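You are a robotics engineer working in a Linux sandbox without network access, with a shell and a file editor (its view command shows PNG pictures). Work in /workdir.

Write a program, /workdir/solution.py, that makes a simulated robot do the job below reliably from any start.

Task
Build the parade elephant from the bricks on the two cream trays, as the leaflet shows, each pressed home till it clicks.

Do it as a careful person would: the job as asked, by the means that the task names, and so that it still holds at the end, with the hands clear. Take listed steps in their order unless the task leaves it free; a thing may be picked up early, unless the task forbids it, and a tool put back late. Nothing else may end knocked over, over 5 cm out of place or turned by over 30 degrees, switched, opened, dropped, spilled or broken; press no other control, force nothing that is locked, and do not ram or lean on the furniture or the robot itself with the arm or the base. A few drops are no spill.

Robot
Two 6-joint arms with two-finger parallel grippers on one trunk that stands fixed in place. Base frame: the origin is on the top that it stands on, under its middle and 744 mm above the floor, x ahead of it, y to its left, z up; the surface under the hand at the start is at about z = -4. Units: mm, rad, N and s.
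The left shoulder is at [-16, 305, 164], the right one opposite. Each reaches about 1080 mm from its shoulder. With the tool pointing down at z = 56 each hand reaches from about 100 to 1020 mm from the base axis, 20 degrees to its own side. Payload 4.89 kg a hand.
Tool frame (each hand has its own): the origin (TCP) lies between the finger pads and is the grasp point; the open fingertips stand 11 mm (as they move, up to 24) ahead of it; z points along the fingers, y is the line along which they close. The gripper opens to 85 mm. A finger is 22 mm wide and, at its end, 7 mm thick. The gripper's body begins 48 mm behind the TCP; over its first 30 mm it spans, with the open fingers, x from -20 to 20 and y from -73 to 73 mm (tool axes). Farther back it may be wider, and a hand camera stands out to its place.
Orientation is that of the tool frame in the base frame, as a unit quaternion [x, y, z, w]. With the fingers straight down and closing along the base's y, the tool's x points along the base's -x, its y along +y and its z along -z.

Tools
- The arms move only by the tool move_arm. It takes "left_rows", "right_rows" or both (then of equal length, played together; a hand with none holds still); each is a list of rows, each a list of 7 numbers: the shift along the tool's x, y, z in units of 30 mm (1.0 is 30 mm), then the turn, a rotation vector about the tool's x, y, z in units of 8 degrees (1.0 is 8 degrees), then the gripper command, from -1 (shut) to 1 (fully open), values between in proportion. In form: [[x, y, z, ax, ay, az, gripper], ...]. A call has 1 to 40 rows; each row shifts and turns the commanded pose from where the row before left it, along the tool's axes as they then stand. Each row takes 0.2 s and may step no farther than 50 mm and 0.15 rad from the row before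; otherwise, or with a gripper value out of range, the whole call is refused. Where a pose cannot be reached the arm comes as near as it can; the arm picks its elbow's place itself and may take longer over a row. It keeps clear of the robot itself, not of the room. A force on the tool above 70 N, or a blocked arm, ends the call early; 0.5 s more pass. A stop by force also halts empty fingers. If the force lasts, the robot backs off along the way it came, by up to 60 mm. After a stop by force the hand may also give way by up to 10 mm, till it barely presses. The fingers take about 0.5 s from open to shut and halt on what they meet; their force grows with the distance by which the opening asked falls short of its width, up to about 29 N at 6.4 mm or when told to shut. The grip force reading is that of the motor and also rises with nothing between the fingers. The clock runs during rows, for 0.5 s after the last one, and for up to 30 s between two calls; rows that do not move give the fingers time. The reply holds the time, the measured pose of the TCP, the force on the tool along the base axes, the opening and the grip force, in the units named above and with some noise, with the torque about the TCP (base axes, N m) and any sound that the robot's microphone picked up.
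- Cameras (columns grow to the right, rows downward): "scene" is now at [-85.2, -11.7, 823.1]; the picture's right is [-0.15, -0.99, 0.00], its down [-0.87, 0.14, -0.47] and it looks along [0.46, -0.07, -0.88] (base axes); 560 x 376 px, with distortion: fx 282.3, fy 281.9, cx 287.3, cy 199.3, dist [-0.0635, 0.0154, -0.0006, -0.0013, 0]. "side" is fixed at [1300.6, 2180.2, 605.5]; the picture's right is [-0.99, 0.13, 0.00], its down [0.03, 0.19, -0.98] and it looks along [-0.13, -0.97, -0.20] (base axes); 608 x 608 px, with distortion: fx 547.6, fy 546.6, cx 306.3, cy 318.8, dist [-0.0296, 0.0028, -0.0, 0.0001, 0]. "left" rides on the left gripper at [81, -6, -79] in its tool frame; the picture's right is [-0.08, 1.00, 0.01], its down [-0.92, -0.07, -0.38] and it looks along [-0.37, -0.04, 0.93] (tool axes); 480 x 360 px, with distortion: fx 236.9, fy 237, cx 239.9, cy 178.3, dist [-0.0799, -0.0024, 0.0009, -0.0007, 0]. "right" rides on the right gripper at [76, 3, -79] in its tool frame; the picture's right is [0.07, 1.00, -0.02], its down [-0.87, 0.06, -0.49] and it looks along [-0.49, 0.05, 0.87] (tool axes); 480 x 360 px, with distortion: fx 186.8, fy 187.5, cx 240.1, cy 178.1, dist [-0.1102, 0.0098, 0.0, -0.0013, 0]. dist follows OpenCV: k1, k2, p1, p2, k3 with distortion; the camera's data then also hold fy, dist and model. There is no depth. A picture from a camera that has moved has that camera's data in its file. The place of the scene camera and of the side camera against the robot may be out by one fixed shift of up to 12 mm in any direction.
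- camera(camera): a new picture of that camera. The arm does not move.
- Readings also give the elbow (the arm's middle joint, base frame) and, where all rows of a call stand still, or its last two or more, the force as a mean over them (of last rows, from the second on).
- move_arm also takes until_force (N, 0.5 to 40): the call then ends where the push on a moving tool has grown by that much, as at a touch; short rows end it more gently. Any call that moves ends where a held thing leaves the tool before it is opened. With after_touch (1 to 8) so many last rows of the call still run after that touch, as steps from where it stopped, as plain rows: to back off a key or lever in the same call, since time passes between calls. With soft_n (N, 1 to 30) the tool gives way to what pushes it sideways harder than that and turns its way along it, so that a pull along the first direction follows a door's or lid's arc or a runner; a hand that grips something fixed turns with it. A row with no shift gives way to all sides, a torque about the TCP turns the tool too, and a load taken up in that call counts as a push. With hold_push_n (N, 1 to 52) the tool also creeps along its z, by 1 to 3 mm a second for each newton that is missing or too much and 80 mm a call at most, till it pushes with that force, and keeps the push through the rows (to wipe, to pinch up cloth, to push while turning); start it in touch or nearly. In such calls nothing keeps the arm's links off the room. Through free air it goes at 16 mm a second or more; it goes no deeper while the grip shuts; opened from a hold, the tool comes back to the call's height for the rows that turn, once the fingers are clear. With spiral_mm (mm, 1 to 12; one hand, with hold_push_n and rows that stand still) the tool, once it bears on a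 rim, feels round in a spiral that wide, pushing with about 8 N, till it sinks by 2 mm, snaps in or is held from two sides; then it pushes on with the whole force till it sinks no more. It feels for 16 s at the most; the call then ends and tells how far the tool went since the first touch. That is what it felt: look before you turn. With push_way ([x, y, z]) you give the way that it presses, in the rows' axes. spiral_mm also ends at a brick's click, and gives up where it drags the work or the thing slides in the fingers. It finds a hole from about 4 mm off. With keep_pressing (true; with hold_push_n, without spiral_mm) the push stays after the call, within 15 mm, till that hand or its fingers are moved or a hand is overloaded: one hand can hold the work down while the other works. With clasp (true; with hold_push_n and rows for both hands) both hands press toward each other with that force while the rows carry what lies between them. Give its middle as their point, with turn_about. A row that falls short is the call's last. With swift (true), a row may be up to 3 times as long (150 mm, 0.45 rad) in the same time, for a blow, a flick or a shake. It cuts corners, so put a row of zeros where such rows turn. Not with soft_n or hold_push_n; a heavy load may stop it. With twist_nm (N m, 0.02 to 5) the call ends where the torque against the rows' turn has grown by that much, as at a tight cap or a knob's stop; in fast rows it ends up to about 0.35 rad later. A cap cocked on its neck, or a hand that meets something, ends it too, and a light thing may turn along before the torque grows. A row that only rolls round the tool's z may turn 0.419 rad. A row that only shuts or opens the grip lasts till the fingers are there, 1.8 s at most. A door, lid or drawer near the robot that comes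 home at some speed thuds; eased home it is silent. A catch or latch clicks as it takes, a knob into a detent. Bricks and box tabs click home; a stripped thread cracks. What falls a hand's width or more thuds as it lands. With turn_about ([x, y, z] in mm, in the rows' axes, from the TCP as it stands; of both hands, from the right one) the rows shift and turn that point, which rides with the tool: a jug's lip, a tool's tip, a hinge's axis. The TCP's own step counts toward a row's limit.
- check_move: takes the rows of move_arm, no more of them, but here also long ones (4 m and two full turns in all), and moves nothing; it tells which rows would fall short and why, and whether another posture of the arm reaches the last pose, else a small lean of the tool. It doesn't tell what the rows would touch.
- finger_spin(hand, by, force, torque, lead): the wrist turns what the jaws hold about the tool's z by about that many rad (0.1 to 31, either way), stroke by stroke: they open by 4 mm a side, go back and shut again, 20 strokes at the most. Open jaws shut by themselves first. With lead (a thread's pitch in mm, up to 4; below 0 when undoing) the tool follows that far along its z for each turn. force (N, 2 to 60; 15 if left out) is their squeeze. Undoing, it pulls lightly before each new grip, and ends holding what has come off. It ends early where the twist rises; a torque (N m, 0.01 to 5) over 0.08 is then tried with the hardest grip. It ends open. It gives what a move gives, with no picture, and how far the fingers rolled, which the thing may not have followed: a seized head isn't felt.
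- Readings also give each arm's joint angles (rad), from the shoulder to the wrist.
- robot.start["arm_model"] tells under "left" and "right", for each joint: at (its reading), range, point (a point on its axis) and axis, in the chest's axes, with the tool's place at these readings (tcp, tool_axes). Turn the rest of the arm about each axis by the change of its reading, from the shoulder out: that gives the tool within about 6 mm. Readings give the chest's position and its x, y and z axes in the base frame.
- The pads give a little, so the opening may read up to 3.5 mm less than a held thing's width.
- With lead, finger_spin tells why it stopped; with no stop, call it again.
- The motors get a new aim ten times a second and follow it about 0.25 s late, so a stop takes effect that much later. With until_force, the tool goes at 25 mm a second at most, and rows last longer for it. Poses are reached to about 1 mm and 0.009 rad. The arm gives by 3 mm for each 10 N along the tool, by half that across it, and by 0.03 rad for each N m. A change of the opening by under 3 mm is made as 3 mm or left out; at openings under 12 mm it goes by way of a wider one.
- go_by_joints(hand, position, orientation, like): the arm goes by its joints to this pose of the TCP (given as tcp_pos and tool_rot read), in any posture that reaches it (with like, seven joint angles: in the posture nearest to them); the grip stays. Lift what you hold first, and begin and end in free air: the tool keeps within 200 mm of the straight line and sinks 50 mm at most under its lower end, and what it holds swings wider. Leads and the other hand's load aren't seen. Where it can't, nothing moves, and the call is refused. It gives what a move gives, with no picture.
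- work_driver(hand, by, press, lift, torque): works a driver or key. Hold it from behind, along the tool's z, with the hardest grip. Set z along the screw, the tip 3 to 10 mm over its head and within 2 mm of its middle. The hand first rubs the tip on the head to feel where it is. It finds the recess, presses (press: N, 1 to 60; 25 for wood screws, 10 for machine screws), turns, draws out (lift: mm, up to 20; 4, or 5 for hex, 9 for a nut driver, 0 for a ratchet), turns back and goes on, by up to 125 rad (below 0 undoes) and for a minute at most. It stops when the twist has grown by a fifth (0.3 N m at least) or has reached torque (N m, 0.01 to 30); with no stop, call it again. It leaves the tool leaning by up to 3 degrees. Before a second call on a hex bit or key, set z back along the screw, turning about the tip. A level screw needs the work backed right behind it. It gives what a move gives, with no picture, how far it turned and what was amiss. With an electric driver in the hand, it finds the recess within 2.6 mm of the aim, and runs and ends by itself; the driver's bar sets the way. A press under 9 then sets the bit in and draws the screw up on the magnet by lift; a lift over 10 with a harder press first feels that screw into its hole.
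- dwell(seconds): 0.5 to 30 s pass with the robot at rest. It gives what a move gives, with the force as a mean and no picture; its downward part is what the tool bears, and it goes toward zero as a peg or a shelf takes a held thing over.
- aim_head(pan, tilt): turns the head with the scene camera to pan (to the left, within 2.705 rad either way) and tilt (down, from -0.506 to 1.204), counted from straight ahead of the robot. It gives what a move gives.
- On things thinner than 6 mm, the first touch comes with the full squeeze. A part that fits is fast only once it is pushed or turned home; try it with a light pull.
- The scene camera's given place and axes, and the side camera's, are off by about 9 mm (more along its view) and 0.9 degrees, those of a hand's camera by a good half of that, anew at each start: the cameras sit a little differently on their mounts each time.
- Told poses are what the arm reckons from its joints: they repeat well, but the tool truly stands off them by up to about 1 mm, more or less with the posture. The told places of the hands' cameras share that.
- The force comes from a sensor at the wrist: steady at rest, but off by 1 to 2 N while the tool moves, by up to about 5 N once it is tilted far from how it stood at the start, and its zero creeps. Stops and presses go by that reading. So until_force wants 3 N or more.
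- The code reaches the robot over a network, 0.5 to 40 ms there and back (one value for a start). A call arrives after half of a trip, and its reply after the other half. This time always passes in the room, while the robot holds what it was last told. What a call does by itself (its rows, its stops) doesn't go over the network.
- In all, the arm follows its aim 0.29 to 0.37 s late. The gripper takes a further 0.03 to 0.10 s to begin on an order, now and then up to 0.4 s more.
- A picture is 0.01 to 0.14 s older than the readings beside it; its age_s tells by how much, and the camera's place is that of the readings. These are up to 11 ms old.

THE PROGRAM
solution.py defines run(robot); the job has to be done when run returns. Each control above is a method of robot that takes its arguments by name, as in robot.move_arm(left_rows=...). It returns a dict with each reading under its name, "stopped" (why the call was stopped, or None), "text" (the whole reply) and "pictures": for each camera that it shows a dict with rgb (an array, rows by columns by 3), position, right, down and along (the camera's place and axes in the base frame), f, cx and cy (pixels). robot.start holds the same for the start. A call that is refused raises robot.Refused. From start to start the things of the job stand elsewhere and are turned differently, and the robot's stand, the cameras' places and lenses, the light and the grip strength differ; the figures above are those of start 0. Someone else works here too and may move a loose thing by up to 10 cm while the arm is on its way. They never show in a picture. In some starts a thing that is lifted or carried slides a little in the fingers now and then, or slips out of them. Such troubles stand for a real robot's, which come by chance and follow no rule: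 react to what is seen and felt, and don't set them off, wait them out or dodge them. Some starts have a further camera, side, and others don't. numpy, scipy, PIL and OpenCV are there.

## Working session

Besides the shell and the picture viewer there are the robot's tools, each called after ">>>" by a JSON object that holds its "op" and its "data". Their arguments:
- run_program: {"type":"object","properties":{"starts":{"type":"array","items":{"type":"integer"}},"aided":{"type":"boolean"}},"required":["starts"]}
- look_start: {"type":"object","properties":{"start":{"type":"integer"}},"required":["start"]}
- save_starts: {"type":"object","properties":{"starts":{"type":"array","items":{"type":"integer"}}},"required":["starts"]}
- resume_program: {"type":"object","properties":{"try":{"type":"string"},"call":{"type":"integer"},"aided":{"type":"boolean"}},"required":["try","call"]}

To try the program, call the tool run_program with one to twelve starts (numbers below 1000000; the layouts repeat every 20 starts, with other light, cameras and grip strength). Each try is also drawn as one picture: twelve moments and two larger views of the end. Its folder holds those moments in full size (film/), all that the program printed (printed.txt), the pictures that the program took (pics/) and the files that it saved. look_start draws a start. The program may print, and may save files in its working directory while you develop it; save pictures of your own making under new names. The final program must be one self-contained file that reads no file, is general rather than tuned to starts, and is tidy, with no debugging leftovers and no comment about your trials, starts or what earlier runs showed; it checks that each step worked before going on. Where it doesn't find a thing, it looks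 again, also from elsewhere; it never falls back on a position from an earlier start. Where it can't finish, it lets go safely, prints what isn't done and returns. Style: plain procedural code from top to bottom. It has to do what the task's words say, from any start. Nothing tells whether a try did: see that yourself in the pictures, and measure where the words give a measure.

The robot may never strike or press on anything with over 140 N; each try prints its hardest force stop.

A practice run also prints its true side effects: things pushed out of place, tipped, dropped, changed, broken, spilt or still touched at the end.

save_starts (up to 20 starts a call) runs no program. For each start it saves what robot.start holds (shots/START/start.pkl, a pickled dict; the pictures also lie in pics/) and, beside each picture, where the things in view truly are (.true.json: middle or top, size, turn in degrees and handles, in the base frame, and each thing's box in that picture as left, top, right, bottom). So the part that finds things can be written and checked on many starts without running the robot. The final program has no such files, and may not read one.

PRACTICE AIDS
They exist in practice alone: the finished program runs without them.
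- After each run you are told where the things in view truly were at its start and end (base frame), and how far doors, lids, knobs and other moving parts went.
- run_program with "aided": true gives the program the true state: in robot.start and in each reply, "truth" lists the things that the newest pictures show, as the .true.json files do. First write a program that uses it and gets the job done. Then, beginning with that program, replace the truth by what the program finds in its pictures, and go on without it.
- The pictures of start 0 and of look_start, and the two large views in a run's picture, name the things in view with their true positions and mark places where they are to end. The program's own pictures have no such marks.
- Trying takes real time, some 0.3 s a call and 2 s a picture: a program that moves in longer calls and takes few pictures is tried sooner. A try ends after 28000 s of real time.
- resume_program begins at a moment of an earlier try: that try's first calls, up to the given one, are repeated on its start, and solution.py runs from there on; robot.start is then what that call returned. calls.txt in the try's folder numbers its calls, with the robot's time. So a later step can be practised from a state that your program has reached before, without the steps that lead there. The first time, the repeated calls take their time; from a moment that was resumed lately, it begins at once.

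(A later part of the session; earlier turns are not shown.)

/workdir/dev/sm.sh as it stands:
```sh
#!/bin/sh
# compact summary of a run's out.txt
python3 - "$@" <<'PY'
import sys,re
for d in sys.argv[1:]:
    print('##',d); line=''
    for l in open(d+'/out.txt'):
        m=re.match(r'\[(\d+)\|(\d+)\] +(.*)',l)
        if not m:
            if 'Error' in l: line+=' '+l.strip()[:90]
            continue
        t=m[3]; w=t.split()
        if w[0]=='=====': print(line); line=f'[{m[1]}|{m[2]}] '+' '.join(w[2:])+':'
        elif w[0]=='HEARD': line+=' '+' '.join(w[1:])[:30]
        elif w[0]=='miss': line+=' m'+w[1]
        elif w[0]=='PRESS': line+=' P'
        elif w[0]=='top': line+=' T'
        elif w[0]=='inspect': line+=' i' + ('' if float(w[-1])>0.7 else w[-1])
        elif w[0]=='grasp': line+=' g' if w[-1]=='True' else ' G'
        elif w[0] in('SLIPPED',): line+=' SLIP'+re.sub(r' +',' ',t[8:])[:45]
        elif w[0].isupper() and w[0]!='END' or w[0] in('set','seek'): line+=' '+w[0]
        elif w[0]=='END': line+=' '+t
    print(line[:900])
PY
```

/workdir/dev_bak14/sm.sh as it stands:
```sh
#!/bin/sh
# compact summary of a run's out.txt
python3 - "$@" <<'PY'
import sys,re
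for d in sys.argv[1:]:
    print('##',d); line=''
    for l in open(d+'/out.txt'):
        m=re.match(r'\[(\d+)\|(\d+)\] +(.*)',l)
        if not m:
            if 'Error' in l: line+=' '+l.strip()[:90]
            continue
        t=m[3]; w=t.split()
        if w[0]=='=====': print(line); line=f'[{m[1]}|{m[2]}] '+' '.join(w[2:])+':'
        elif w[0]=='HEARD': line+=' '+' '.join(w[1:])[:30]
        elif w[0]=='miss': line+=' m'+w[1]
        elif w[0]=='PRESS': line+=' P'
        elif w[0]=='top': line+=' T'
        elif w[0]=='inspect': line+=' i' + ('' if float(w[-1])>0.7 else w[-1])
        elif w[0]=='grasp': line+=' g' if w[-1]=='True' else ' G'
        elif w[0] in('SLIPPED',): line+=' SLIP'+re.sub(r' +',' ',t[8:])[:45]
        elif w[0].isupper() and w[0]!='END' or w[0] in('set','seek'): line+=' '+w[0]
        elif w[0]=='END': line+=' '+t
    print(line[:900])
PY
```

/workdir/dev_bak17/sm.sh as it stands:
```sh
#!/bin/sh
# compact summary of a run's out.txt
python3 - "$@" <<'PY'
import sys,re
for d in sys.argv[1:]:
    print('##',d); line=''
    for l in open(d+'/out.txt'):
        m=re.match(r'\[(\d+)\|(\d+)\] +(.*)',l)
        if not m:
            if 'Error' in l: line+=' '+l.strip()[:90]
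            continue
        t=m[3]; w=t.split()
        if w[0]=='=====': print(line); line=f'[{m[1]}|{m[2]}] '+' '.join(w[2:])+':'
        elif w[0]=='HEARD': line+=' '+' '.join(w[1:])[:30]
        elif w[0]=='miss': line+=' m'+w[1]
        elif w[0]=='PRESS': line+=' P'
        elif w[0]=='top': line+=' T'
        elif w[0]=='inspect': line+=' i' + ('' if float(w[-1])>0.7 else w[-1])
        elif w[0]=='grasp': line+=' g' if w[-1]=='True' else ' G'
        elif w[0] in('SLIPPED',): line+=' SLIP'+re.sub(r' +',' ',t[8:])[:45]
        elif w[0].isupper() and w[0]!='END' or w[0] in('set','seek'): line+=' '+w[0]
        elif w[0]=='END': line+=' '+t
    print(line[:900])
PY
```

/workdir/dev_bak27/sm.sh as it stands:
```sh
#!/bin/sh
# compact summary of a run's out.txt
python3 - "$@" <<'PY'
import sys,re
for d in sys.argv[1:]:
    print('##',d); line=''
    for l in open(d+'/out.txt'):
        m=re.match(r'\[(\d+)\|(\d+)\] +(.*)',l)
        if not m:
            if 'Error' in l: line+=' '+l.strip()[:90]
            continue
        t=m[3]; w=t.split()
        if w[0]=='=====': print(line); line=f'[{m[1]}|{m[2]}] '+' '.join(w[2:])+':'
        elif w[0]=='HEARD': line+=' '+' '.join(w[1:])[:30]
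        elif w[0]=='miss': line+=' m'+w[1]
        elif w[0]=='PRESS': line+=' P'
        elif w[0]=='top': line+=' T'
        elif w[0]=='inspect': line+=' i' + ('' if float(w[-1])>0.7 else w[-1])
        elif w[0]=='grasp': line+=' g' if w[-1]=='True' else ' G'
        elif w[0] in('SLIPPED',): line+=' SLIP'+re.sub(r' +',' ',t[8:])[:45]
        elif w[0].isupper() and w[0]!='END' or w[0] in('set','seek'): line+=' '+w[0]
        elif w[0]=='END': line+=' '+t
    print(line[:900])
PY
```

>>> {"op": "run_program", "data": {"starts": [17,20,21,23,29,35], "aided": true}}

```text
start 17: the program ran to its end; ended at 977 s after 582 calls; force stops 0; side effects: none; picture: runs/028_start17/film.png
truly, at the start (base frame, mm): green base plate middle [281.0, 21.0, -1.0], turned -104.0 degrees; grey two-by-two brick middle [411.0, 252.0, 10.0], turned 3.0 degrees; grey two-by-two brick middle [276.0, -360.0, 10.0], turned 152.0 degrees; grey two-by-two brick middle [377.0, -258.0, 10.0], turned 171.0 degrees; grey two-by-two brick middle [246.0, 391.0, 10.0], turned -160.0 degrees; grey two-by-two brick middle [266.0, -282.0, 10.0], turned -4.0 degrees; grey two-by-two brick middle [411.0, 408.0, 10.0], turned 119.0 degrees; grey two-by-six brick middle [412.0, -172.0, 10.0], turned 28.0 degrees; grey two-by-two brick middle [51.0, 168.0, 6.0], turned -6.0 degrees; red two-by-four brick middle [359.0, 319.0, 10.0], turned -83.0 degrees; grey two-by-two sloped brick middle [254.0, 237.0, 10.0], turned -148.0 degrees; grey two-by-four brick middle [384.0, -343.0, 10.0], turned 6.0 degrees; pink two-by-two sloped brick middle [282.0, 307.0, 10.0], turned -103.0 degrees; pink two-by-two sloped brick middle [244.0, -201.0, 10.0], turned 85.0 degrees;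 grey two-by-two sloped brick middle [306.0, -194.0, 10.0], turned 159.0 degrees; yellow two-by-two brick middle [414.0, 350.0, 10.0], turned -94.0 degrees
truly, at the end (base frame, mm): green base plate middle [285.0, 28.0, -1.0], turned -104.0 degrees; grey two-by-two brick middle [289.0, 43.0, 12.0], turned -104.0 degrees; grey two-by-two brick middle [273.0, -19.0, 31.0], turned 166.0 degrees; grey two-by-two brick middle [300.0, 90.0, 12.0], turned -104.0 degrees; grey two-by-two brick middle [300.0, 90.0, 31.0], turned -14.0 degrees; grey two-by-two brick middle [289.0, 43.0, 31.0], turned 76.0 degrees; grey two-by-two brick middle [273.0, -19.0, 12.0], turned -14.0 degrees; grey two-by-six brick middle [281.0, 12.0, 50.0], turned 76.0 degrees; grey two-by-two brick middle [301.0, 90.0, 50.0], turned -104.0 degrees; red two-by-four brick middle [281.0, 12.0, 70.0], turned -14.0 degrees; grey two-by-two sloped brick middle [301.0, 90.0, 89.0], turned 76.0 degrees; grey two-by-four brick middle [297.0, 74.0, 70.0], turned 76.0 degrees; pink two-by-two sloped brick middle [308.0, 55.0, 89.0], turned -14.0 degrees; pink two-by-two sloped brick middle [277.0, 63.0, 89.0], turned 166.0 degrees; grey two-by-two sloped brick middle [273.0, -19.0, 70.0], turned -104.0 degrees; yellow two-by-two brick middle [281.0, 12.0, 89.0], turned 166.0 degrees
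The elephant is built.

start 20: the program ran to its end; ended at 1054 s after 642 calls; force stops 0; side effects: none; picture: runs/028_start20/film.png
truly, at the start (base frame, mm): green base plate middle [304.0, -105.0, 1.0], turned -11.0 degrees; grey two-by-two brick middle [223.0, 271.0, 12.0], turned 7.0 degrees; grey two-by-two brick middle [436.0, 178.0, 12.0], turned 153.0 degrees; grey two-by-two brick middle [203.0, -395.0, 12.0], turned -5.0 degrees; grey two-by-two brick middle [363.0, 72.0, 12.0], turned -31.0 degrees; grey two-by-two brick middle [431.0, -382.0, 12.0], turned 32.0 degrees; grey two-by-two brick middle [341.0, 289.0, 12.0], turned -154.0 degrees; grey two-by-six brick middle [379.0, -464.0, 12.0], turned 112.0 degrees; grey two-by-two brick middle [42.0, 73.0, 8.0], turned -4.0 degrees; red two-by-four brick middle [335.0, -281.0, 12.0], turned 37.0 degrees; grey two-by-two sloped brick middle [217.0, -317.0, 12.0], turned -179.0 degrees; grey two-by-four brick middle [434.0, 263.0, 12.0], turned -174.0 degrees; pink two-by-two sloped brick middle [242.0, -434.0, 12.0], turned -135.0 degrees; pink two-by-two sloped brick middle [361.0, -352.0, 12.0], turned -4.0 degrees; grey two-by-two sloped brick middle [237.0, 131.0, 12.0], turned 128.0 degrees; yellow two-by-two brick middle [351.0, 147.0, 12.0], turned -8.0 degrees
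truly, at the end (base frame, mm): green base plate middle [308.0, -109.0, 1.0], turned -12.0 degrees; grey two-by-two brick middle [292.0, -106.0, 33.0], turned -12.0 degrees; grey two-by-two brick middle [355.0, -119.0, 14.0], turned 168.0 degrees; grey two-by-two brick middle [245.0, -95.0, 33.0], turned -12.0 degrees; grey two-by-two brick middle [245.0, -95.0, 14.0], turned -102.0 degrees; grey two-by-two brick middle [292.0, -106.0, 14.0], turned -12.0 degrees; grey two-by-two brick middle [355.0, -119.0, 33.0], turned -102.0 degrees; grey two-by-six brick middle [323.0, -112.0, 53.0], turned 168.0 degrees; grey two-by-two brick middle [245.0, -95.0, 53.0], turned 78.0 degrees; red two-by-four brick middle [323.0, -112.0, 72.0], turned 78.0 degrees; grey two-by-two sloped brick middle [245.0, -95.0, 91.0], turned 168.0 degrees; grey two-by-four brick middle [261.0, -99.0, 72.0], turned 168.0 degrees; pink two-by-two sloped brick middle [273.0, -118.0, 91.0], turned -103.0 degrees; pink two-by-two sloped brick middle [280.0, -86.0, 91.0], turned 78.0 degrees; grey two-by-two sloped brick middle [355.0, -119.0, 72.0], turned -13.0 degrees; yellow two-by-two brick middle [323.0, -112.0, 91.0], turned -102.0 degrees
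The elephant is built.

start 21: the program ran to its end; ended at 970 s after 622 calls; force stops 0; side effects: none; picture: runs/028_start21/film.png
truly, at the start (base frame, mm): green base plate middle [320.0, -35.0, -1.0], turned 154.0 degrees; grey two-by-two brick middle [332.0, -389.0, 9.0], turned -147.0 degrees; grey two-by-two brick middle [331.0, 129.0, 9.0], turned 13.0 degrees; grey two-by-two brick middle [347.0, 300.0, 9.0], turned 146.0 degrees; grey two-by-two brick middle [231.0, 267.0, 9.0], turned -19.0 degrees; grey two-by-two brick middle [357.0, -288.0, 9.0], turned -158.0 degrees; grey two-by-two brick middle [297.0, -304.0, 9.0], turned -37.0 degrees; grey two-by-six brick middle [479.0, -218.0, 9.0], turned 21.0 degrees; grey two-by-two brick middle [151.0, 198.0, 5.0], turned 54.0 degrees; red two-by-four brick middle [484.0, -367.0, 9.0], turned 152.0 degrees; grey two-by-two sloped brick middle [279.0, 321.0, 9.0], turned -75.0 degrees; grey two-by-four brick middle [412.0, 197.0, 9.0], turned -118.0 degrees; pink two-by-two sloped brick middle [321.0, 212.0, 9.0], turned 98.0 degrees; pink two-by-two sloped brick middle [414.0, 336.0, 9.0], turned 82.0 degrees; grey two-by-two sloped brick middle [403.0, -371.0, 9.0], turned -130.0 degrees; yellow two-by-two brick middle [487.0, -310.0, 9.0], turned -123.0 degrees
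truly, at the end (base frame, mm): green base plate middle [319.0, -31.0, -1.0], turned 155.0 degrees; grey two-by-two brick middle [363.0, -51.0, 11.0], turned 155.0 degrees; grey two-by-two brick middle [305.0, -24.0, 31.0], turned 65.0 degrees; grey two-by-two brick middle [363.0, -51.0, 31.0], turned 155.0 degrees; grey two-by-two brick middle [261.0, -3.0, 31.0], turned -25.0 degrees; grey two-by-two brick middle [305.0, -24.0, 11.0], turned 155.0 degrees; grey two-by-two brick middle [261.0, -3.0, 11.0], turned -25.0 degrees; grey two-by-six brick middle [334.0, -38.0, 50.0], turned -25.0 degrees; grey two-by-two brick middle [261.0, -3.0, 50.0], turned 65.0 degrees; red two-by-four brick middle [334.0, -37.0, 69.0], turned -115.0 degrees; grey two-by-two sloped brick middle [363.0, -51.0, 69.0], turned -25.0 degrees; grey two-by-four brick middle [276.0, -10.0, 69.0], turned 155.0 degrees; pink two-by-two sloped brick middle [284.0, -32.0, 88.0], turned -115.0 degrees; pink two-by-two sloped brick middle [297.0, -3.0, 88.0], turned 65.0 degrees; grey two-by-two sloped brick middle [261.0, -3.0, 88.0], turned 155.0 degrees; yellow two-by-two brick middle [334.0, -37.0, 88.0], turned -115.0 degrees
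The elephant is built.

start 23: the program ran to its end; ended at 967 s after 727 calls; force stops 0; side effects: none; picture: runs/028_start23/film.png
truly, at the start (base frame, mm): green base plate middle [383.0, -132.0, -3.0], turned 178.0 degrees; grey two-by-two brick middle [356.0, 217.0, 8.0], turned 58.0 degrees; grey two-by-two brick middle [479.0, 47.0, 8.0], turned -25.0 degrees; grey two-by-two brick middle [280.0, -375.0, 8.0], turned -70.0 degrees; grey two-by-two brick middle [374.0, 288.0, 8.0], turned -10.0 degrees; grey two-by-two brick middle [331.0, -408.0, 8.0], turned -77.0 degrees; grey two-by-two brick middle [380.0, 93.0, 8.0], turned 141.0 degrees; grey two-by-six brick middle [364.0, -283.0, 8.0], turned 84.0 degrees; grey two-by-two brick middle [199.0, 113.0, 4.0], turned -110.0 degrees; red two-by-four brick middle [396.0, -405.0, 8.0], turned -156.0 degrees; grey two-by-two sloped brick middle [241.0, -434.0, 8.0], turned -40.0 degrees; grey two-by-four brick middle [487.0, 232.0, 8.0], turned -84.0 degrees; pink two-by-two sloped brick middle [514.0, 139.0, 8.0], turned 175.0 degrees; pink two-by-two sloped brick middle [335.0, -465.0, 8.0], turned -103.0 degrees; grey two-by-two sloped brick middle [428.0, -261.0, 8.0], turned -114.0 degrees; yellow two-by-two brick middle [331.0, 121.0, 8.0], turned 133.0 degrees
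truly, at the end (base frame, mm): green base plate middle [386.0, -136.0, -3.0], turned 179.0 degrees; grey two-by-two brick middle [338.0, -135.0, 29.0], turned 89.0 degrees; grey two-by-two brick middle [338.0, -135.0, 10.0], turned -1.0 degrees; grey two-by-two brick middle [450.0, -137.0, 29.0], turned -1.0 degrees; grey two-by-two brick middle [450.0, -137.0, 10.0], turned -91.0 degrees; grey two-by-two brick middle [402.0, -136.0, 29.0], turned -91.0 degrees; grey two-by-two brick middle [402.0, -136.0, 10.0], turned 179.0 degrees; grey two-by-six brick middle [370.0, -135.0, 49.0], turned -1.0 degrees; grey two-by-two brick middle [450.0, -137.0, 49.0], turned -91.0 degrees; red two-by-four brick middle [370.0, -135.0, 68.0], turned -91.0 degrees; grey two-by-two sloped brick middle [338.0, -135.0, 68.0], turned 179.0 degrees; grey two-by-four brick middle [434.0, -137.0, 68.0], turned -1.0 degrees; pink two-by-two sloped brick middle [418.0, -120.0, 87.0], turned 89.0 degrees; pink two-by-two sloped brick middle [417.0, -152.0, 87.0], turned -91.0 degrees; grey two-by-two sloped brick middle [450.0, -137.0, 87.0], turned -1.0 degrees; yellow two-by-two brick middle [370.0, -135.0, 87.0], turned 89.0 degrees
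The elephant is built.

start 29: the program ran to its end; ended at 1058 s after 671 calls; force stops 0; side effects: none; picture: runs/028_start29/film.png
truly, at the start (base frame, mm): green base plate middle [257.0, -2.0, -1.0], turned 35.0 degrees; grey two-by-two brick middle [377.0, 359.0, 10.0], turned 28.0 degrees; grey two-by-two brick middle [444.0, -280.0, 10.0], turned -60.0 degrees; grey two-by-two brick middle [238.0, -170.0, 10.0], turned -81.0 degrees; grey two-by-two brick middle [290.0, 362.0, 10.0], turned 41.0 degrees; grey two-by-two brick middle [410.0, 175.0, 10.0], turned -72.0 degrees; grey two-by-two brick middle [321.0, 197.0, 10.0], turned 0.0 degrees; grey two-by-six brick middle [350.0, -379.0, 10.0], turned -168.0 degrees; grey two-by-two brick middle [132.0, 206.0, 6.0], turned -95.0 degrees; red two-by-four brick middle [443.0, 345.0, 10.0], turned 90.0 degrees; grey two-by-four brick middle [242.0, -254.0, 10.0], turned -66.0 degrees; pink two-by-two sloped brick middle [413.0, -180.0, 10.0], turned 128.0 degrees; pink two-by-two sloped brick middle [360.0, 253.0, 10.0], turned 166.0 degrees; grey two-by-two sloped brick middle [213.0, 276.0, 10.0], turned -3.0 degrees; yellow two-by-two brick middle [376.0, -253.0, 10.0], turned 19.0 degrees; orange two-by-four building plate middle [333.0, -171.0, 3.0], turned -177.0 degrees
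truly, at the end (base frame, mm): green base plate middle [261.0, 1.0, -1.0], turned 35.0 degrees; grey two-by-two brick middle [313.0, 37.0, 12.0], turned 35.0 degrees; grey two-by-two brick middle [222.0, -27.0, 12.0], turned -55.0 degrees; grey two-by-two brick middle [313.0, 37.0, 31.0], turned 35.0 degrees; grey two-by-two brick middle [274.0, 10.0, 31.0], turned 35.0 degrees; grey two-by-two brick middle [274.0, 10.0, 12.0], turned 35.0 degrees; grey two-by-two brick middle [222.0, -27.0, 31.0], turned -145.0 degrees; grey two-by-six brick middle [248.0, -9.0, 51.0], turned -145.0 degrees; grey two-by-two brick middle [313.0, 37.0, 51.0], turned -55.0 degrees; red two-by-four brick middle [248.0, -9.0, 70.0], turned 125.0 degrees; grey two-by-two sloped brick middle [222.0, -27.0, 70.0], turned -145.0 degrees; grey two-by-four brick middle [300.0, 28.0, 70.0], turned 35.0 degrees; pink two-by-two sloped brick middle [278.0, 32.0, 89.0], turned 125.0 degrees; pink two-by-two sloped brick middle [296.0, 6.0, 89.0], turned -55.0 degrees; grey two-by-two sloped brick middle [313.0, 37.0, 89.0], turned 35.0 degrees; yellow two-by-two brick middle [248.0, -9.0, 89.0], turned 35.0 degrees
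The elephant is built.

start 35: the program ran to its end; ended at 904 s after 566 calls; force stops 0; side effects: none; picture: runs/028_start35/film.png
truly, at the start (base frame, mm): green base plate middle [386.0, -71.0, 4.0], turned -46.0 degrees; grey two-by-two brick middle [291.0, -350.0, 15.0], turned 0.0 degrees; grey two-by-two brick middle [456.0, 103.0, 15.0], turned 44.0 degrees; grey two-by-two brick middle [286.0, -244.0, 15.0], turned 74.0 degrees; grey two-by-two brick middle [449.0, 271.0, 15.0], turned -114.0 degrees; grey two-by-two brick middle [347.0, 308.0, 15.0], turned 104.0 degrees; grey two-by-two brick middle [465.0, -422.0, 15.0], turned -8.0 degrees; grey two-by-six brick middle [469.0, -287.0, 15.0], turned 147.0 degrees; grey two-by-two brick middle [155.0, 121.0, 11.0], turned -113.0 degrees; red two-by-four brick middle [362.0, -417.0, 15.0], turned -154.0 degrees; grey two-by-two sloped brick middle [394.0, 131.0, 15.0], turned -117.0 degrees; grey two-by-four brick middle [363.0, 238.0, 15.0], turned 13.0 degrees; pink two-by-two sloped brick middle [280.0, -297.0, 15.0], turned 0.0 degrees; pink two-by-two sloped brick middle [275.0, 200.0, 15.0], turned -11.0 degrees; grey two-by-two sloped brick middle [251.0, 267.0, 15.0], turned -13.0 degrees; yellow two-by-two brick middle [299.0, -440.0, 15.0], turned -95.0 degrees
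truly, at the end (base frame, mm): green base plate middle [306.0, -67.0, 4.0], turned -43.0 degrees; grey two-by-two brick middle [294.0, -56.0, 36.0], turned -43.0 degrees; grey two-by-two brick middle [294.0, -56.0, 17.0], turned -43.0 degrees; grey two-by-two brick middle [259.0, -23.0, 36.0], turned -133.0 degrees; grey two-by-two brick middle [259.0, -23.0, 17.0], turned -133.0 degrees; grey two-by-two brick middle [341.0, -100.0, 36.0], turned 47.0 degrees; grey two-by-two brick middle [341.0, -100.0, 17.0], turned -43.0 degrees; grey two-by-six brick middle [317.0, -78.0, 55.0], turned 137.0 degrees; grey two-by-two brick middle [259.0, -23.0, 55.0], turned -133.0 degrees; red two-by-four brick middle [318.0, -78.0, 75.0], turned -133.0 degrees; grey two-by-two sloped brick middle [341.0, -100.0, 75.0], turned -43.0 degrees; grey two-by-four brick middle [271.0, -34.0, 75.0], turned -43.0 degrees; pink two-by-two sloped brick middle [294.0, -33.0, 94.0], turned 47.0 degrees; pink two-by-two sloped brick middle [272.0, -56.0, 94.0], turned -133.0 degrees; grey two-by-two sloped brick middle [259.0, -23.0, 94.0], turned 136.0 degrees; yellow two-by-two brick middle [318.0, -78.0, 94.0], turned -133.0 degrees
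The elephant is built.
```

```bash
cd /workdir; dev/sm.sh runs/028_*
```

```text
## runs/028_start17
 seek seek SURVEY
[24|84] grey 2x2 -3 0 0: i g m0.57 click P
[28|106] grey 2x2 1 0 0: i g m0.31 click P
[32|128] grey 2x2 4 0 0: i g m0.40 click P
[36|152] grey 2x2 -3 0 1: i i G set i g m0.80 m0.68 click P
[44|195] grey 2x2 1 0 1: i g m0.94 m0.52 click P
[49|220] grey 2x2 4 0 1: i i G set i g m0.54 click P
[56|263] grey 2x2 4 0 2: i g m0.39 click P
[60|285] grey 2x6 -1 0 2: i g m0.23 P P P P m0.30 P P P P m1.33 m1.42 m1.29 m1.34 P P P P P P P click P
[71|341] red 2x4 -1 0 3: i g SLIP[-1. 0.47 7.98 0.03 -1.22 0.03] 0.75 m0.87 m1.17 m0.86 P click P
[77|372] grey 2x4 3 0 3: i g SLIP[ 0.04 -0.06 2.68 -0.01 -0.19 0.37] 0.76 m0.34 P P click P
[81|398] grey slope -3 0 3: i FALLEN i g m0.79 P P P P click P
[86|427] pink slope 2 -1 4: i g m0.10 click P
[90|452] pink slope 2 1 4: i g m0.55 click P
[94|476] yellow 2x2 -1 0 4: i g m0.26 click P
[98|500] grey slope 4 0 4: i FALLEN i g m0.49 click P
[103|525] orange plate -1 0 5: i g m0.54 P P P click P
[107|552] red plate 2 0 5: i g m0.60 click P seek END time 976.50 cpu 106.93
## runs/028_start20
 seek seek SURVEY
[24|84] grey 2x2 -3 0 0: i g m0.25 P P click P
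[28|108] grey 2x2 1 0 0: i g m0.66 click P
[32|132] grey 2x2 4 0 0: i g m0.50 click P
[36|156] grey 2x2 -3 0 1: i g m0.53 click P
[40|178] grey 2x2 1 0 1: i i G set i g m0.41 click P
[47|218] grey 2x2 4 0 1: i i G set i g m0.42 click P
[54|264] grey 2x2 4 0 2: i g m0.52 click P
[58|288] grey 2x6 -1 0 2: i g m0.46 P P P click P
[62|315] red 2x4 -1 0 3: i g m0.27 click P
[66|337] grey 2x4 3 0 3: i g SLIP[-0.35 0.28 2.35 0.1 -0.39 0.4 ] 0.55 m0.31 P P click P
[70|363] grey slope -3 0 3: i FALLEN i g m0.37 click P
[75|388] pink slope 2 -1 4: i g m0.89 m0.76 click P
[80|415] pink slope 2 1 4: i G set i g m0.45 click P
[86|452] yellow 2x2 -1 0 4: i g m0.73 click P
[90|476] grey slope 4 0 4: i FALLEN i G set i g m1.59 m1.59 m1.31 m1.31 click P
[100|543] orange plate -1 0 5: i G set i g m0.59 P click P
[106|611] red plate 2 0 5: i g m0.17 P click P seek END time 1054.20 cpu 186.71
## runs/028_start21
 seek seek SURVEY
[24|84] grey 2x2 -3 0 0: i i g m0.34 P P P P m0.57 P P P P m0.47 click P
[33|127] grey 2x2 1 0 0: i g m0.63 click P
[37|149] grey 2x2 4 0 0: i g m0.88 m0.46 click P
[42|174] grey 2x2 -3 0 1: i g m1.01 m0.76 click P
[47|201] grey 2x2 1 0 1: i g m0.34 click P
[51|223] grey 2x2 4 0 1: i G set i g m0.70 click P
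[57|260] grey 2x2 4 0 2: i G set i g m0.38 click P
[63|329] grey 2x6 -1 0 2: i g m0.40 P P P P m0.55 P P P P click P
[69|365] red 2x4 -1 0 3: i g m0.33 click P
[73|387] grey 2x4 3 0 3: i g m0.27 P P click P
[77|413] grey slope -3 0 3: i G set i g m1.20 m1.10 m0.91 click P
[85|476] pink slope 2 -1 4: i g m0.50 click P
[89|498] pink slope 2 1 4: i g m0.32 click P
[93|520] yellow 2x2 -1 0 4: i g m0.66 click P
[97|544] grey slope 4 0 4: i FALLEN i g m0.48 click P
[102|569] orange plate -1 0 5: i g m0.16 P click P
[106|592] red plate 2 0 5: i g m0.30 click P seek END time 970.40 cpu 158.57
## runs/028_start23
 seek seek SURVEY
[24|84] grey 2x2 -3 0 0: i0.45 FALLEN i0.48 SURVEY i i g m0.42 P click P
[41|154] grey 2x2 1 0 0: i g m0.40 click P
[45|176] grey 2x2 4 0 0: i g m0.27 click P
[49|198] grey 2x2 -3 0 1: i g SLIP[-0.06 0.11 3. 0. -0.94 0.01] 0.60 m0.81 m0.68 P P P P m0.65 P P P P m0.49 P click P
[58|240] grey 2x2 1 0 1: i g m0.18 click P
[62|264] grey 2x2 4 0 1: i G set i g m0.28 click P
[68|301] grey 2x2 4 0 2: i g m0.20 click P
[72|325] grey 2x6 -1 0 2: i g m0.42 P P P click P
[76|352] red 2x4 -1 0 3: i g m0.34 click P
[80|374] grey 2x4 3 0 3: i g SLIP[-0.23 0.3 4.28 0. 0.22 0.04] 0.70 m0.64 P P click P
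[84|400] grey slope -3 0 3: i G set i g m0.86 m0.89 click P
[91|561] pink slope 2 -1 4: i g m0.80 click P
[95|583] pink slope 2 1 4: i g m0.57 click P
[99|607] yellow 2x2 -1 0 4: i g m0.26 click P
[103|629] grey slope 4 0 4: i0.68 FALLEN i g m0.41 click P
[108|656] orange plate -1 0 5: i G set i g m0.28 P click P
[114|694] red plate 2 0 5: i g m1.02 m0.80 click P seek END time 967.10 cpu 118.36
## runs/028_start29
 seek seek SURVEY
[24|84] grey 2x2 -3 0 0: i g m0.84 m0.65 P click P
[29|112] grey 2x2 1 0 0: i g m0.19 click P
[33|136] grey 2x2 4 0 0: i g m0.95 m0.33 click P
[38|161] grey 2x2 -3 0 1: i g m0.71 P P click P
[42|185] grey 2x2 1 0 1: i G set i g m0.58 click P
[48|230] grey 2x2 4 0 1: i g m0.13 click P
[52|254] grey 2x2 4 0 2: i i0.67 FALLEN i0.68 i G set i g m0.52 click P
[61|304] grey 2x6 -1 0 2: i g m0.30 P P P click P
[65|331] red 2x4 -1 0 3: i g m0.61 click P
[69|355] grey 2x4 3 0 3: i g m0.44 P P click P
[73|385] grey slope -3 0 3: i FALLEN i G set i g m0.66 click P
[80|434] pink slope 2 -1 4: i G set i g m0.49 click P
[86|473] pink slope 2 1 4: i g m0.44 click P
[90|497] yellow 2x2 -1 0 4: i g m0.49 click P
[94|519] grey slope 4 0 4: i0.55 FALLEN i0.58 SURVEY i0.68 FALLEN i0.68 G set i g m0.74 click P
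[113|601] orange plate -1 0 5: i G set i g m0.79 P click P
[119|641] red plate 2 0 5: i g m0.36 click P seek END time 1057.80 cpu 146.68
## runs/028_start35
 seek seek seek SURVEY
[30|102] grey 2x2 -3 0 0: i g m0.98 m0.73 P click P
[35|130] grey 2x2 1 0 0: i g m0.48 P click P
[39|155] grey 2x2 4 0 0: i g m0.46 click P
[43|177] grey 2x2 -3 0 1: i g m0.81 m0.78 click P
[48|202] grey 2x2 1 0 1: i g m0.71 P click P
[52|233] grey 2x2 4 0 1: i0.70 FALLEN i g m0.57 click P
[57|258] grey 2x2 4 0 2: i i g m0.37 click P
[62|285] grey 2x6 -1 0 2: i g m0.26 P P P click P
[66|312] red 2x4 -1 0 3: i g m0.59 click P
[70|334] grey 2x4 3 0 3: i g m0.45 P P P P click P
[74|362] grey slope -3 0 3: i G set i g m0.83 m0.75 click P
[81|402] pink slope 2 -1 4: i g m0.35 click P
[85|426] pink slope 2 1 4: i g m0.53 click P
[89|450] yellow 2x2 -1 0 4: i g m0.44 click P
[93|480] grey slope 4 0 4: i FALLEN i g m0.81 m0.93 click P
[99|510] orange plate -1 0 5: i g m0.42 P click P
[103|535] red plate 2 0 5: i g m0.65 P click P seek END time 903.50 cpu 104.75
```

```bash
cd /workdir; grep -E "^\[(6[0-9]|70|71)\|" runs/028_start17/out.txt | grep -vE "slip |beside" | cut -c1-170; echo; grep -E "^\[(8[1-6])\|" runs/028_start17/out.txt | grep -vE "slip |beside" | cut -c1-170
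```

```text
[60|281]   plate [-0.45  0.13  0.02] 0.69
[60|281]   miss 0.39 [ 0.32 -0.07  3.6 ] True
[60|282] HEARD click
[60|282]   PRESS grey 2x2 (0.0, 0.0) [ 0.   -0.04  0.7 ] 1 [-0.3  0.3  0.6]
[60|285] ===== 4 grey 2x6 -1 0 2
[61|290] inspect grey 2x6 [ 411.92 -171.75   27.39] 0.79
[61|291] grasp (0, 0, 6.5, 5, 0, np.float64(50.0)) True
[62|293]   pre [ 0.21  0.06  0.    0.   -0.    0.05] 0.78
[62|296]   gripped 31.50 [-0.49 -0.54  0.35  0.14 -0.08 -0.26]
[63|300]   held [ 0.05 -0.27 -0.03 -0.01 -0.14  0.19] 0.78
[63|300]   plate [ 0.67  0.02 -0.21] 0.85
[63|304]   touch [ 0.12 -0.36  4.13] 0 [ 0.3 -1.1  2. ]
[64|305]   plate [ 0.06 -0.15  0.01] 0.81
[64|305]   miss 0.23 [ 0.06 -0.21  4.13] True
[64|306]   PRESS grey 2x6 (0.0, 0.0) [ 0.06 -0.21  3.63] 0 [ 0.4 -0.5  0.6]
[64|307]   PRESS grey 2x6 (0.0, 0.0) [ 0.18 -0.28  3.63] 0 [ 0.3 -0.4  1.8]
[64|308]   PRESS grey 2x6 (0.0, 0.0) [ 0.47 -0.2   3.23] 0 [ 0.  -0.8  2.5]
[64|309]   PRESS grey 2x6 (0.0, 0.0) [ 0.53 -0.26  2.83] 0 [ 1.  -0.6  1.7]
[65|310]   held [ 0.03  0.   -0.03 -0.02 -0.17  0.24] 0.75
[65|310]   plate [ 0.18 -0.01 -0.02] 0.81
[65|310]   seen after [0.37 0.03 2.83]
[65|312]   touch [0.34 0.03 2.83] 0 [-0.2 -0.5  1. ]
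[66|313]   plate [0.07 0.11 0.01] 0.81
[66|313]   miss 0.30 [ 0.27 -0.08  3.2 ] True
[66|314]   PRESS grey 2x6 (0.0, 0.0) [-0.26 -0.32  3.2 ] 0 [-0.5 -0.3  0.8]
[66|315]   PRESS grey 2x6 (0.0, 0.0) [-0.03 -0.45  3.1 ] 0 [ 0.  -0.6  0.5]
[66|316]   PRESS grey 2x6 (0.0, 0.0) [ 0.14 -0.47  3.1 ] 0 [ 0.3 -0.4  0.7]
[66|317]   PRESS grey 2x6 (0.0, 0.0) [-0.03 -0.45  2.7 ] 0 [ 0.6 -0.5  0.7]
[67|318]   held [-0.3  -0.07  0.   -0.01  0.1   0.25] 0.74
[67|318]   plate [ 0.16 -0.53 -0.02] 0.81
[67|318]   seen after [ 0.1  -0.    2.67]
[67|320]   touch [1.03 0.33 2.67] 0 [ 0.4 -0.9  0.2]
[68|321]   held [ 0.57 -0.2   0.04  0.    0.41  0.25] 0.73
[68|321]   plate [ 0.43  0.26 -0.01] 0.81
[68|321]   miss 1.33 [-0.32 -0.07  3.16] True
[68|323]   touch [ 0.92 -0.26  2.95] 0 [ 0.4 -0.5  0.9]
[69|324]   plate [ 1.32 -0.29 -0.06] 0.82
[69|324]   miss 1.42 [-0.41  0.02  3.2 ] True
[69|326]   touch [ 1.31 -0.1   3.1 ] 0 [ 0.2 -0.1  0.4]
[70|327]   plate [ 1.59 -0.02  0.01] 0.82
[70|327]   miss 1.29 [-0.27 -0.08  3.2 ] True
[70|329]   touch [ 1.01 -0.27  3.4 ] 0 [ 0.3 -0.5  0.4]
[71|330]   plate [ 1.3   0.   -0.01] 0.83
[71|330]   miss 1.34 [-0.29 -0.28  3.4 ] True
[71|331]   PRESS grey 2x6 (1.0, -0.0) [-0.05 -0.42  3.4 ] 0 [ 0.5 -0.8  0.9]
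[71|332]   PRESS grey 2x6 (1.0, -0.0) [ 0.3 -0.4  3.3] 0 [-0.2  0.1  1.7]
[71|333]   PRESS grey 2x6 (1.0, -0.0) [ 0.19 -0.56  3.  ] 0 [ 0.3 -0.6  3. ]
[71|334]   PRESS grey 2x6 (1.0, -0.0) [ 0.24 -0.09  1.8 ] 0 [ 0.4 -0.7 -0.1]
[71|335]   PRESS grey 2x6 (1.0, -0.0) [ 0.56 -0.32  1.4 ] 0 [ 0.4 -0.8  1.1]
[71|336]   PRESS grey 2x6 (1.0, -0.0) [ 0.21 -0.5   1.3 ] 0 [-0.7 -1.5  5. ]
[71|337]   PRESS grey 2x6 (1.0, -0.0) [ 0.21 -0.5   1.3 ] 0 [ 0.5 -0.6  1. ]
[71|338] HEARD click
[71|338]   PRESS grey 2x6 (1.0, -0.0) [ 0.53 -0.22 -0.6 ] 1 [-0.3 -0.4  1.9]
[71|341] ===== 5 red 2x4 -1 0 3

[81|392]   plate [ 0.52  0.01 -0.11] 0.80
[81|392]   miss 0.34 [-0.12  0.19  4.03] True
[81|393]   PRESS grey 2x4 (0.0, 0.0) [-0.65 -0.15  3.23] 0 [ 0.  -1.5  2.4]
[81|394]   PRESS grey 2x4 (0.0, 0.0) [-0.7  -0.21  2.93] 0 [ 0.5 -0.8  0. ]
[81|395] HEARD click
[81|395]   PRESS grey 2x4 (0.0, 0.0) [-0.22  0.01  0.43] 1 [ 0.4 -1.6  2.7]
[81|398] ===== 6 grey slope -3 0 3
[82|401] inspect grey slope [ 305.7  -193.77  158.87] 0.81
[83|404] FALLEN grey slope [ 306.03 -193.72    6.98] [0. 0. 1.] 0.85
[83|404] inspect grey slope [ 306.03 -193.72  158.76] 0.85
[83|405] grasp (180, 0, 6.5, 5, 0, np.float64(22.0)) True
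[84|407]   pre [ 0.34 -0.4  -0.   -0.   -0.    0.03] 0.86
[84|410]   gripped 31.50 [ 0.21 -0.38 -0.05 -0.11  0.02  0.07]
[85|414]   held [ 1.99 -0.56  0.02  0.   -0.09  0.12] 0.63
[85|414]   plate [ 0.49 -0.47  0.14] 0.81
[85|418]   touch [-0.15 -0.1   5.99] 0 [ 0.5 -0.5  1. ]
[86|419]   held [ 0.74 -0.55  0.01 -0.   -0.04  0.11] 0.60
[86|419]   plate [ 1.75 -0.15 -0.4 ] 0.77
[86|419]   miss 0.79 [-0.66 -0.28  4.71] True
[86|420]   PRESS grey slope (0.0, 0.0) [-0.42 -0.6   1.91] 0 [ 0.5 -0.8  0.8]
[86|421]   PRESS grey slope (0.0, 0.0) [-0.44 -0.51  1.9 ] 0 [ 0.7 -0.8  1. ]
[86|422]   PRESS grey slope (0.0, 0.0) [-0.25 -0.47  1.8 ] 0 [ 1.1 -0.4  1. ]
[86|423]   PRESS grey slope (0.0, 0.0) [-0.01 -0.62  1.6 ] 0 [ 0.8 -0.6  1.4]
[86|424] HEARD click
[86|424]   PRESS grey slope (0.0, 0.0) [-0.4  -0.28  1.11] 1 [ 0.6 -0.7  1.1]
[86|427] ===== 7 pink slope 2 -1 4
```

```bash
cd /workdir; grep -h "PRESS" runs/028_*/out.txt | grep -E "\] 1 \[" | sed -E 's/^\[[0-9|]+\] +PRESS //' | sort | cut -c1-120 | awk '{print}' | head -120
```

```text
grey 2x2 (-1.0, 0.0) [-1.29 -0.46  0.03] 1 [-1.  -0.3  2.7]
grey 2x2 (0.0, 0.0) [ 0.   -0.04  0.7 ] 1 [-0.3  0.3  0.6]
grey 2x2 (0.0, 0.0) [ 0.09 -0.16  0.7 ] 1 [0.2 0.  0.6]
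grey 2x2 (0.0, 0.0) [ 0.12 -0.23  0.29] 1 [-1.   0.7  0.8]
grey 2x2 (0.0, 0.0) [ 0.14 -0.07  0.4 ] 1 [-0.1  0.   0.2]
grey 2x2 (0.0, 0.0) [ 0.19 -0.1   0.39] 1 [ 0.3 -0.5  0.9]
grey 2x2 (0.0, 0.0) [ 0.24 -0.22  0.21] 1 [-0.1 -0.2  0.8]
grey 2x2 (0.0, 0.0) [ 0.24 -0.52  0.51] 1 [-0.1 -0.3  1.1]
grey 2x2 (0.0, 0.0) [ 0.38 -0.58  0.3 ] 1 [0.1 0.2 0.6]
grey 2x2 (0.0, 0.0) [ 0.43 -0.16  0.4 ] 1 [-0.5 -0.3  0.2]
grey 2x2 (0.0, 0.0) [ 0.48 -0.08  0.3 ] 1 [0.4 0.4 0.6]
grey 2x2 (0.0, 0.0) [ 0.53 -0.65  0.5 ] 1 [-0.1 -0.6  0.1]
grey 2x2 (0.0, 0.0) [ 0.61 -0.01  0.4 ] 1 [ 0.2 -0.4  1.1]
grey 2x2 (0.0, 0.0) [ 0.64 -0.55  0.4 ] 1 [ 0.8 -0.8 -0.4]
grey 2x2 (0.0, 0.0) [-0.01  0.04  0.49] 1 [-0.4 -0.8  2.2]
grey 2x2 (0.0, 0.0) [-0.03  0.12  0.3 ] 1 [-0.7 -0.3  0.6]
grey 2x2 (0.0, 0.0) [-0.1  -0.15  0.61] 1 [-0.5  0.2 -0.1]
grey 2x2 (0.0, 0.0) [-0.1  -0.24  0.21] 1 [ 0.1 -0.1  0.7]
grey 2x2 (0.0, 0.0) [-0.12 -0.75  0.61] 1 [ 0.2 -1.2  2.4]
grey 2x2 (0.0, 0.0) [-0.17 -0.14  0.3 ] 1 [0.  0.2 0.6]
grey 2x2 (0.0, 0.0) [-0.2   0.16  0.2 ] 1 [-1.1 -0.6  0.3]
grey 2x2 (0.0, 0.0) [-0.2  -0.48  0.3 ] 1 [ 0.6 -0.7  0.3]
grey 2x2 (0.0, 0.0) [-0.24  0.1   0.5 ] 1 [-0.1 -1.2  2.1]
grey 2x2 (0.0, 0.0) [-0.32  0.25  0.21] 1 [ 0.8 -0.6  2.2]
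grey 2x2 (0.0, 0.0) [-0.33  0.03  0.31] 1 [ 0.  -0.2  0.9]
grey 2x2 (0.0, 0.0) [-0.36  0.2   0.51] 1 [-0.6 -0.4  0.9]
grey 2x2 (0.0, 0.0) [-0.43 -0.29  0.03] 1 [ 0.3 -0.1  1.4]
grey 2x2 (0.0, 0.0) [-0.44  0.39  0.41] 1 [-0.3 -0.1 -0.4]
grey 2x2 (0.0, 0.0) [-0.53  0.16  0.6 ] 1 [0.3 0.3 0.9]
grey 2x2 (0.0, 0.0) [-0.57  0.33  0.4 ] 1 [ 0.1 -0.5  1.4]
grey 2x2 (0.0, 0.0) [-0.59 -0.33  0.6 ] 1 [ 0.  -0.9  0.2]
grey 2x2 (0.0, 0.0) [-0.6  -0.94  0.5 ] 1 [ 0.8 -0.5  0.4]
grey 2x2 (0.0, 0.0) [-0.66 -0.49  0.21] 1 [0.1 0.5 0.3]
grey 2x2 (0.0, 0.0) [-0.73  0.47  0.61] 1 [-0.1  0.   0.6]
grey 2x2 (0.0, 0.0) [-0.86  0.15  0.61] 1 [-0.3 -0.5  0.8]
grey 2x2 (0.0, 0.0) [-0.88  0.44  0.8 ] 1 [-0.4  0.8  0.3]
grey 2x2 (0.0, 0.0) [-1.2   0.59 -0.15] 1 [ 0.2 -0.2  2.3]
grey 2x2 (0.0, 0.0) [0.08 0.4  0.62] 1 [-0.3 -0.8  2.2]
grey 2x2 (0.0, 0.0) [0.09 0.11 0.3 ] 1 [-0.3  0.2  0.8]
grey 2x2 (0.0, 0.0) [0.2  0.24 0.39] 1 [-0.2 -0.4  0.3]
grey 2x2 (0.0, 0.0) [0.21 0.47 0.6 ] 1 [ 0.7  0.4 -0.2]
grey 2x2 (1.0, 0.0) [ 0.99 -0.14  0.  ] 1 [-0.7  0.7  0.9]
grey 2x4 (0.0, 0.0) [ 0.25 -0.3   0.02] 1 [-0.8  0.2  1.1]
grey 2x4 (0.0, 0.0) [-0.05  0.19  0.76] 1 [ 0.  -0.1  3.1]
grey 2x4 (0.0, 0.0) [-0.2  -0.14  0.91] 1 [ 0.2  0.1 -0.2]
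grey 2x4 (0.0, 0.0) [-0.22  0.01  0.43] 1 [ 0.4 -1.6  2.7]
grey 2x4 (0.0, 0.0) [-0.62 -0.19 -1.98] 1 [-0.1  0.1  0. ]
grey 2x4 (0.0, 0.0) [0.63 0.5  0.62] 1 [ 0.3 -0.8  1.4]
grey 2x6 (0.0, 0.0) [ 0.68 -0.03  0.62] 1 [-0.6 -0.9  2.1]
grey 2x6 (0.0, 0.0) [-0.32 -0.27  0.18] 1 [ 0.3 -0.2  0.2]
grey 2x6 (0.0, 0.0) [-0.44 -0.68  0.1 ] 1 [-0.5 -0.2  0.2]
grey 2x6 (0.0, 0.0) [-0.87 -0.38  0.4 ] 1 [0.3 0.3 0.9]
grey 2x6 (0.0, 0.0) [0.41 0.69 0.39] 1 [-1.   0.   1.2]
grey 2x6 (1.0, -0.0) [ 0.53 -0.22 -0.6 ] 1 [-0.3 -0.4  1.9]
grey slope (0.0, 0.0) [ 0.25 -0.29  0.5 ] 1 [-0.5 -0.2  0.7]
grey slope (0.0, 0.0) [ 0.73 -0.53  0.61] 1 [0.3 0.9 1.1]
grey slope (0.0, 0.0) [ 0.89 -0.28  0.8 ] 1 [0.2 0.2 0.5]
grey slope (0.0, 0.0) [-0.4  -0.28  1.11] 1 [ 0.6 -0.7  1.1]
grey slope (0.0, 0.0) [-0.54 -0.16  0.51] 1 [0.4 0.  1.4]
grey slope (0.0, 0.0) [-0.75 -0.27  0.51] 1 [-0.3 -0.4  1. ]
grey slope (0.0, 0.0) [-0.81 -0.1   0.61] 1 [-0.8  0.2  1. ]
grey slope (0.0, 0.0) [-0.96  0.29  0.31] 1 [-0.4  0.5  0.6]
grey slope (0.0, 0.0) [0.08 0.15 0.32] 1 [0.1 0.1 2. ]
grey slope (0.0, 0.0) [0.21 0.17 0.32] 1 [0.5 0.7 0.7]
grey slope (0.0, 0.0) [0.51 0.23 0.41] 1 [0.4 0.  0.4]
grey slope (0.0, 0.0) [1.16 0.27 0.7 ] 1 [ 0.1 -0.6  0.6]
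orange plate (0.0, 0.0) [ 0.45 -0.16  0.49] 1 [-0.4 -0.8  2.3]
orange plate (0.0, 0.0) [ 0.68 -0.07  0.59] 1 [0.4 0.2 0.7]
orange plate (0.0, 0.0) [ 1.   -0.43  0.09] 1 [ 0.8 -0.2  1.1]
orange plate (0.0, 0.0) [-0.36  0.38  0.19] 1 [-0.1  0.3  0. ]
orange plate (0.0, 0.0) [-0.36 -0.56  0.42] 1 [0.3 0.8 0.5]
orange plate (0.0, 0.0) [-0.74 -0.02  0.4 ] 1 [ 0.7 -0.6  1.3]
pink slope (0.0, 0.0) [ 0.08 -0.07  0.41] 1 [ 0.2 -0.4  0.1]
pink slope (0.0, 0.0) [ 0.19 -0.53  0.2 ] 1 [ 1.2 -0.5  0.3]
pink slope (0.0, 0.0) [ 0.27 -0.43  0.4 ] 1 [0.4 0.7 0.4]
pink slope (0.0, 0.0) [ 0.31 -0.29  0.21] 1 [ 0.6 -0.2  0.6]
pink slope (0.0, 0.0) [ 0.65 -0.11  0.7 ] 1 [-0.6  0.3  0.9]
pink slope (0.0, 0.0) [-0.07 -0.86  0.2 ] 1 [-0.2  0.5  0.3]
pink slope (0.0, 0.0) [-0.09 -0.1   0.51] 1 [-0.2  0.   1.3]
pink slope (0.0, 0.0) [-0.29 -0.2   0.4 ] 1 [-0.2  0.3  0.8]
pink slope (0.0, 0.0) [0.09 0.36 0.3 ] 1 [-0.1  0.1  1. ]
pink slope (0.0, 0.0) [0.26 0.34 0.5 ] 1 [ 0.1 -0.5  1.1]
pink slope (0.0, 0.0) [0.41 0.26 0.3 ] 1 [ 0.4 -0.4  1.8]
pink slope (0.0, 0.0) [1.09 0.07 0.41] 1 [0.1 0.2 0.2]
red 2x4 (0.0, 0.0) [ 0.41 -0.52  0.4 ] 1 [ 0.2 -0.7  0. ]
red 2x4 (0.0, 0.0) [-0.09 -0.16  0.68] 1 [-0.7 -0.7  2. ]
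red 2x4 (0.0, 0.0) [-0.14 -0.31  0.48] 1 [0.1 0.1 1.3]
red 2x4 (0.0, 0.0) [-0.25 -1.28  0.  ] 1 [ 0.2 -0.7  1. ]
red 2x4 (0.0, 0.0) [-0.3  -0.15  0.85] 1 [0.2 0.4 0.5]
red 2x4 (0.0, 0.0) [0.33 0.3  0.69] 1 [-0.2 -0.1  0. ]
red plate (0.0, 0.0) [ 0.03 -0.05  0.69] 1 [ 0.2 -0.6  1.5]
red plate (0.0, 0.0) [ 0.51 -0.48  0.4 ] 1 [-0.8  0.6  1.6]
red plate (0.0, 0.0) [-0.16  0.08  0.08] 1 [-0.7 -0.2  2.4]
red plate (0.0, 0.0) [-0.25 -0.5   0.8 ] 1 [-0.3  0.1  1.2]
red plate (0.0, 0.0) [-0.98 -0.11  0.5 ] 1 [-0.4  1.1  0.2]
red plate (0.0, 0.0) [0.06 0.05 0.51] 1 [-1.8  0.   0.4]
yellow 2x2 (0.0, 0.0) [-0.29 -0.1   0.71] 1 [0.4 0.9 0.4]
yellow 2x2 (0.0, 0.0) [-0.3  -0.38  0.5 ] 1 [0.  0.1 0.9]
yellow 2x2 (0.0, 0.0) [-0.33  0.06  0.6 ] 1 [-0.8  0.5  1. ]
yellow 2x2 (0.0, 0.0) [-0.37 -0.06  0.3 ] 1 [ 0.4 -1.   1.3]
yellow 2x2 (0.0, 0.0) [-0.56  0.4   0.51] 1 [-0.4 -0.1  2.4]
yellow 2x2 (0.0, 0.0) [-0.58 -0.12  0.49] 1 [0.6 0.  0.8]
```

```bash
cd /workdir; grep -E "^\[(9[4-9]|10[0-9]|11[0-3])\|" runs/028_start29/out.txt | grep -vE "slip " | cut -c1-200; cat dev/mont.py; rm -f /tmp/a.png; cd dev; python3 mont.py ../runs/028_start29 2 "[94,95,106,107]"
```

```text
[94|515]   plate [ 0.5  -0.01 -0.1 ] 0.69
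[94|515]   miss 0.49 [-0.34 -0.29  3.59] True
[94|516] HEARD click
[94|516]   PRESS yellow 2x2 (0.0, 0.0) [-0.58 -0.12  0.49] 1 [0.6 0.  0.8]
[94|519] ===== 8 grey slope 4 0 4
[95|524] inspect grey slope [208.38 275.93 176.64] 0.55
[96|527] FALLEN grey slope [212.96 275.93   6.93] [-0.01  0.03  1.  ] 0.58
[96|527] inspect grey slope [213.01 275.61  -3.6 ] 0.58
[106|561] SURVEY [('orange plate', [332.0, -170.0]), ('grey 2x2', [212.0, 276.0]), ('red plate', [430.0, 222.0])]
[107|564] inspect grey slope [212.76 276.47  -3.58] 0.68
[108|567] FALLEN grey slope [212.83 276.45   7.09] [-0.  0.  1.] 0.68
[108|567] inspect grey slope [212.83 276.45  -3.47] 0.68
[108|568] grasp (0, 0, 6.5, 5, 15, np.float64(5.6)) False
[109|570]   pre [ 0.02 -0.02  0.   -0.   -0.   -0.32] 0.71
[109|573]   gripped 31.60 [ 0.12 -0.07  0.36 -0.24 -0.16 -0.04]
[109|576] set down [ 308.77  271.61   29.5  -107.94 -128.64  -14.21] -10.94 0.00
[109|577]    at [ 0.12  0.06  0.24  0.17 -0.14 -0.04]
[110|582] inspect grey slope [308.29 276.75 -79.92] 0.86
[110|583] grasp (0, 0, 6.5, 5, 0, np.float64(50.0)) True
[111|585]   pre [-0.31 -0.83 -0.   -0.   -0.   -0.21] 0.81
[111|588]   gripped 31.60 [-0.58  0.11 -0.04  0.07  0.09  0.1 ]
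[112|592]   held [ 0.02  0.17 -0.    0.01 -0.29 -0.08] 0.76
[112|592]   plate [ 0.01  0.39 -0.05] 0.80
[112|596]   touch [0.34 0.27 3.6 ] 0 [ 0.5 -0.2  0.2]
[113|597]   plate [-0.32  0.24  0.15] 0.76
[113|597]   miss 0.74 [ 0.67 -0.14  3.6 ] True
[113|598] HEARD click
[113|598]   PRESS grey slope (0.0, 0.0) [ 0.89 -0.28  0.8 ] 1 [0.2 0.2 0.5]
[113|601] ===== 9 orange plate -1 0 5
import sys,pickle,cv2,numpy as np
def mont(ims,n,path='/tmp/a.png'):
    ims=list(ims)
    while len(ims)%n: ims.append(np.zeros_like(ims[0]))
    cv2.imwrite(path,np.vstack([np.hstack(ims[i:i+n]) for i in range(0,len(ims),n)]))
if __name__=='__main__':
    L=pickle.load(open(sys.argv[1]+'/log.pkl','rb'))
    idx=eval(sys.argv[3]) if len(sys.argv)>3 else range(len(L))
    ims=[]
    for i in idx:
        r=L[i]; im=r['pictures'][r['cam']]['rgb'][::-1,::-1,::-1].copy()
        cv2.putText(im,f"{i} {r['tag']}",(5,15),0,0.5,(0,255,255),1); ims.append(im)
    mont(ims,int(sys.argv[2]))
```

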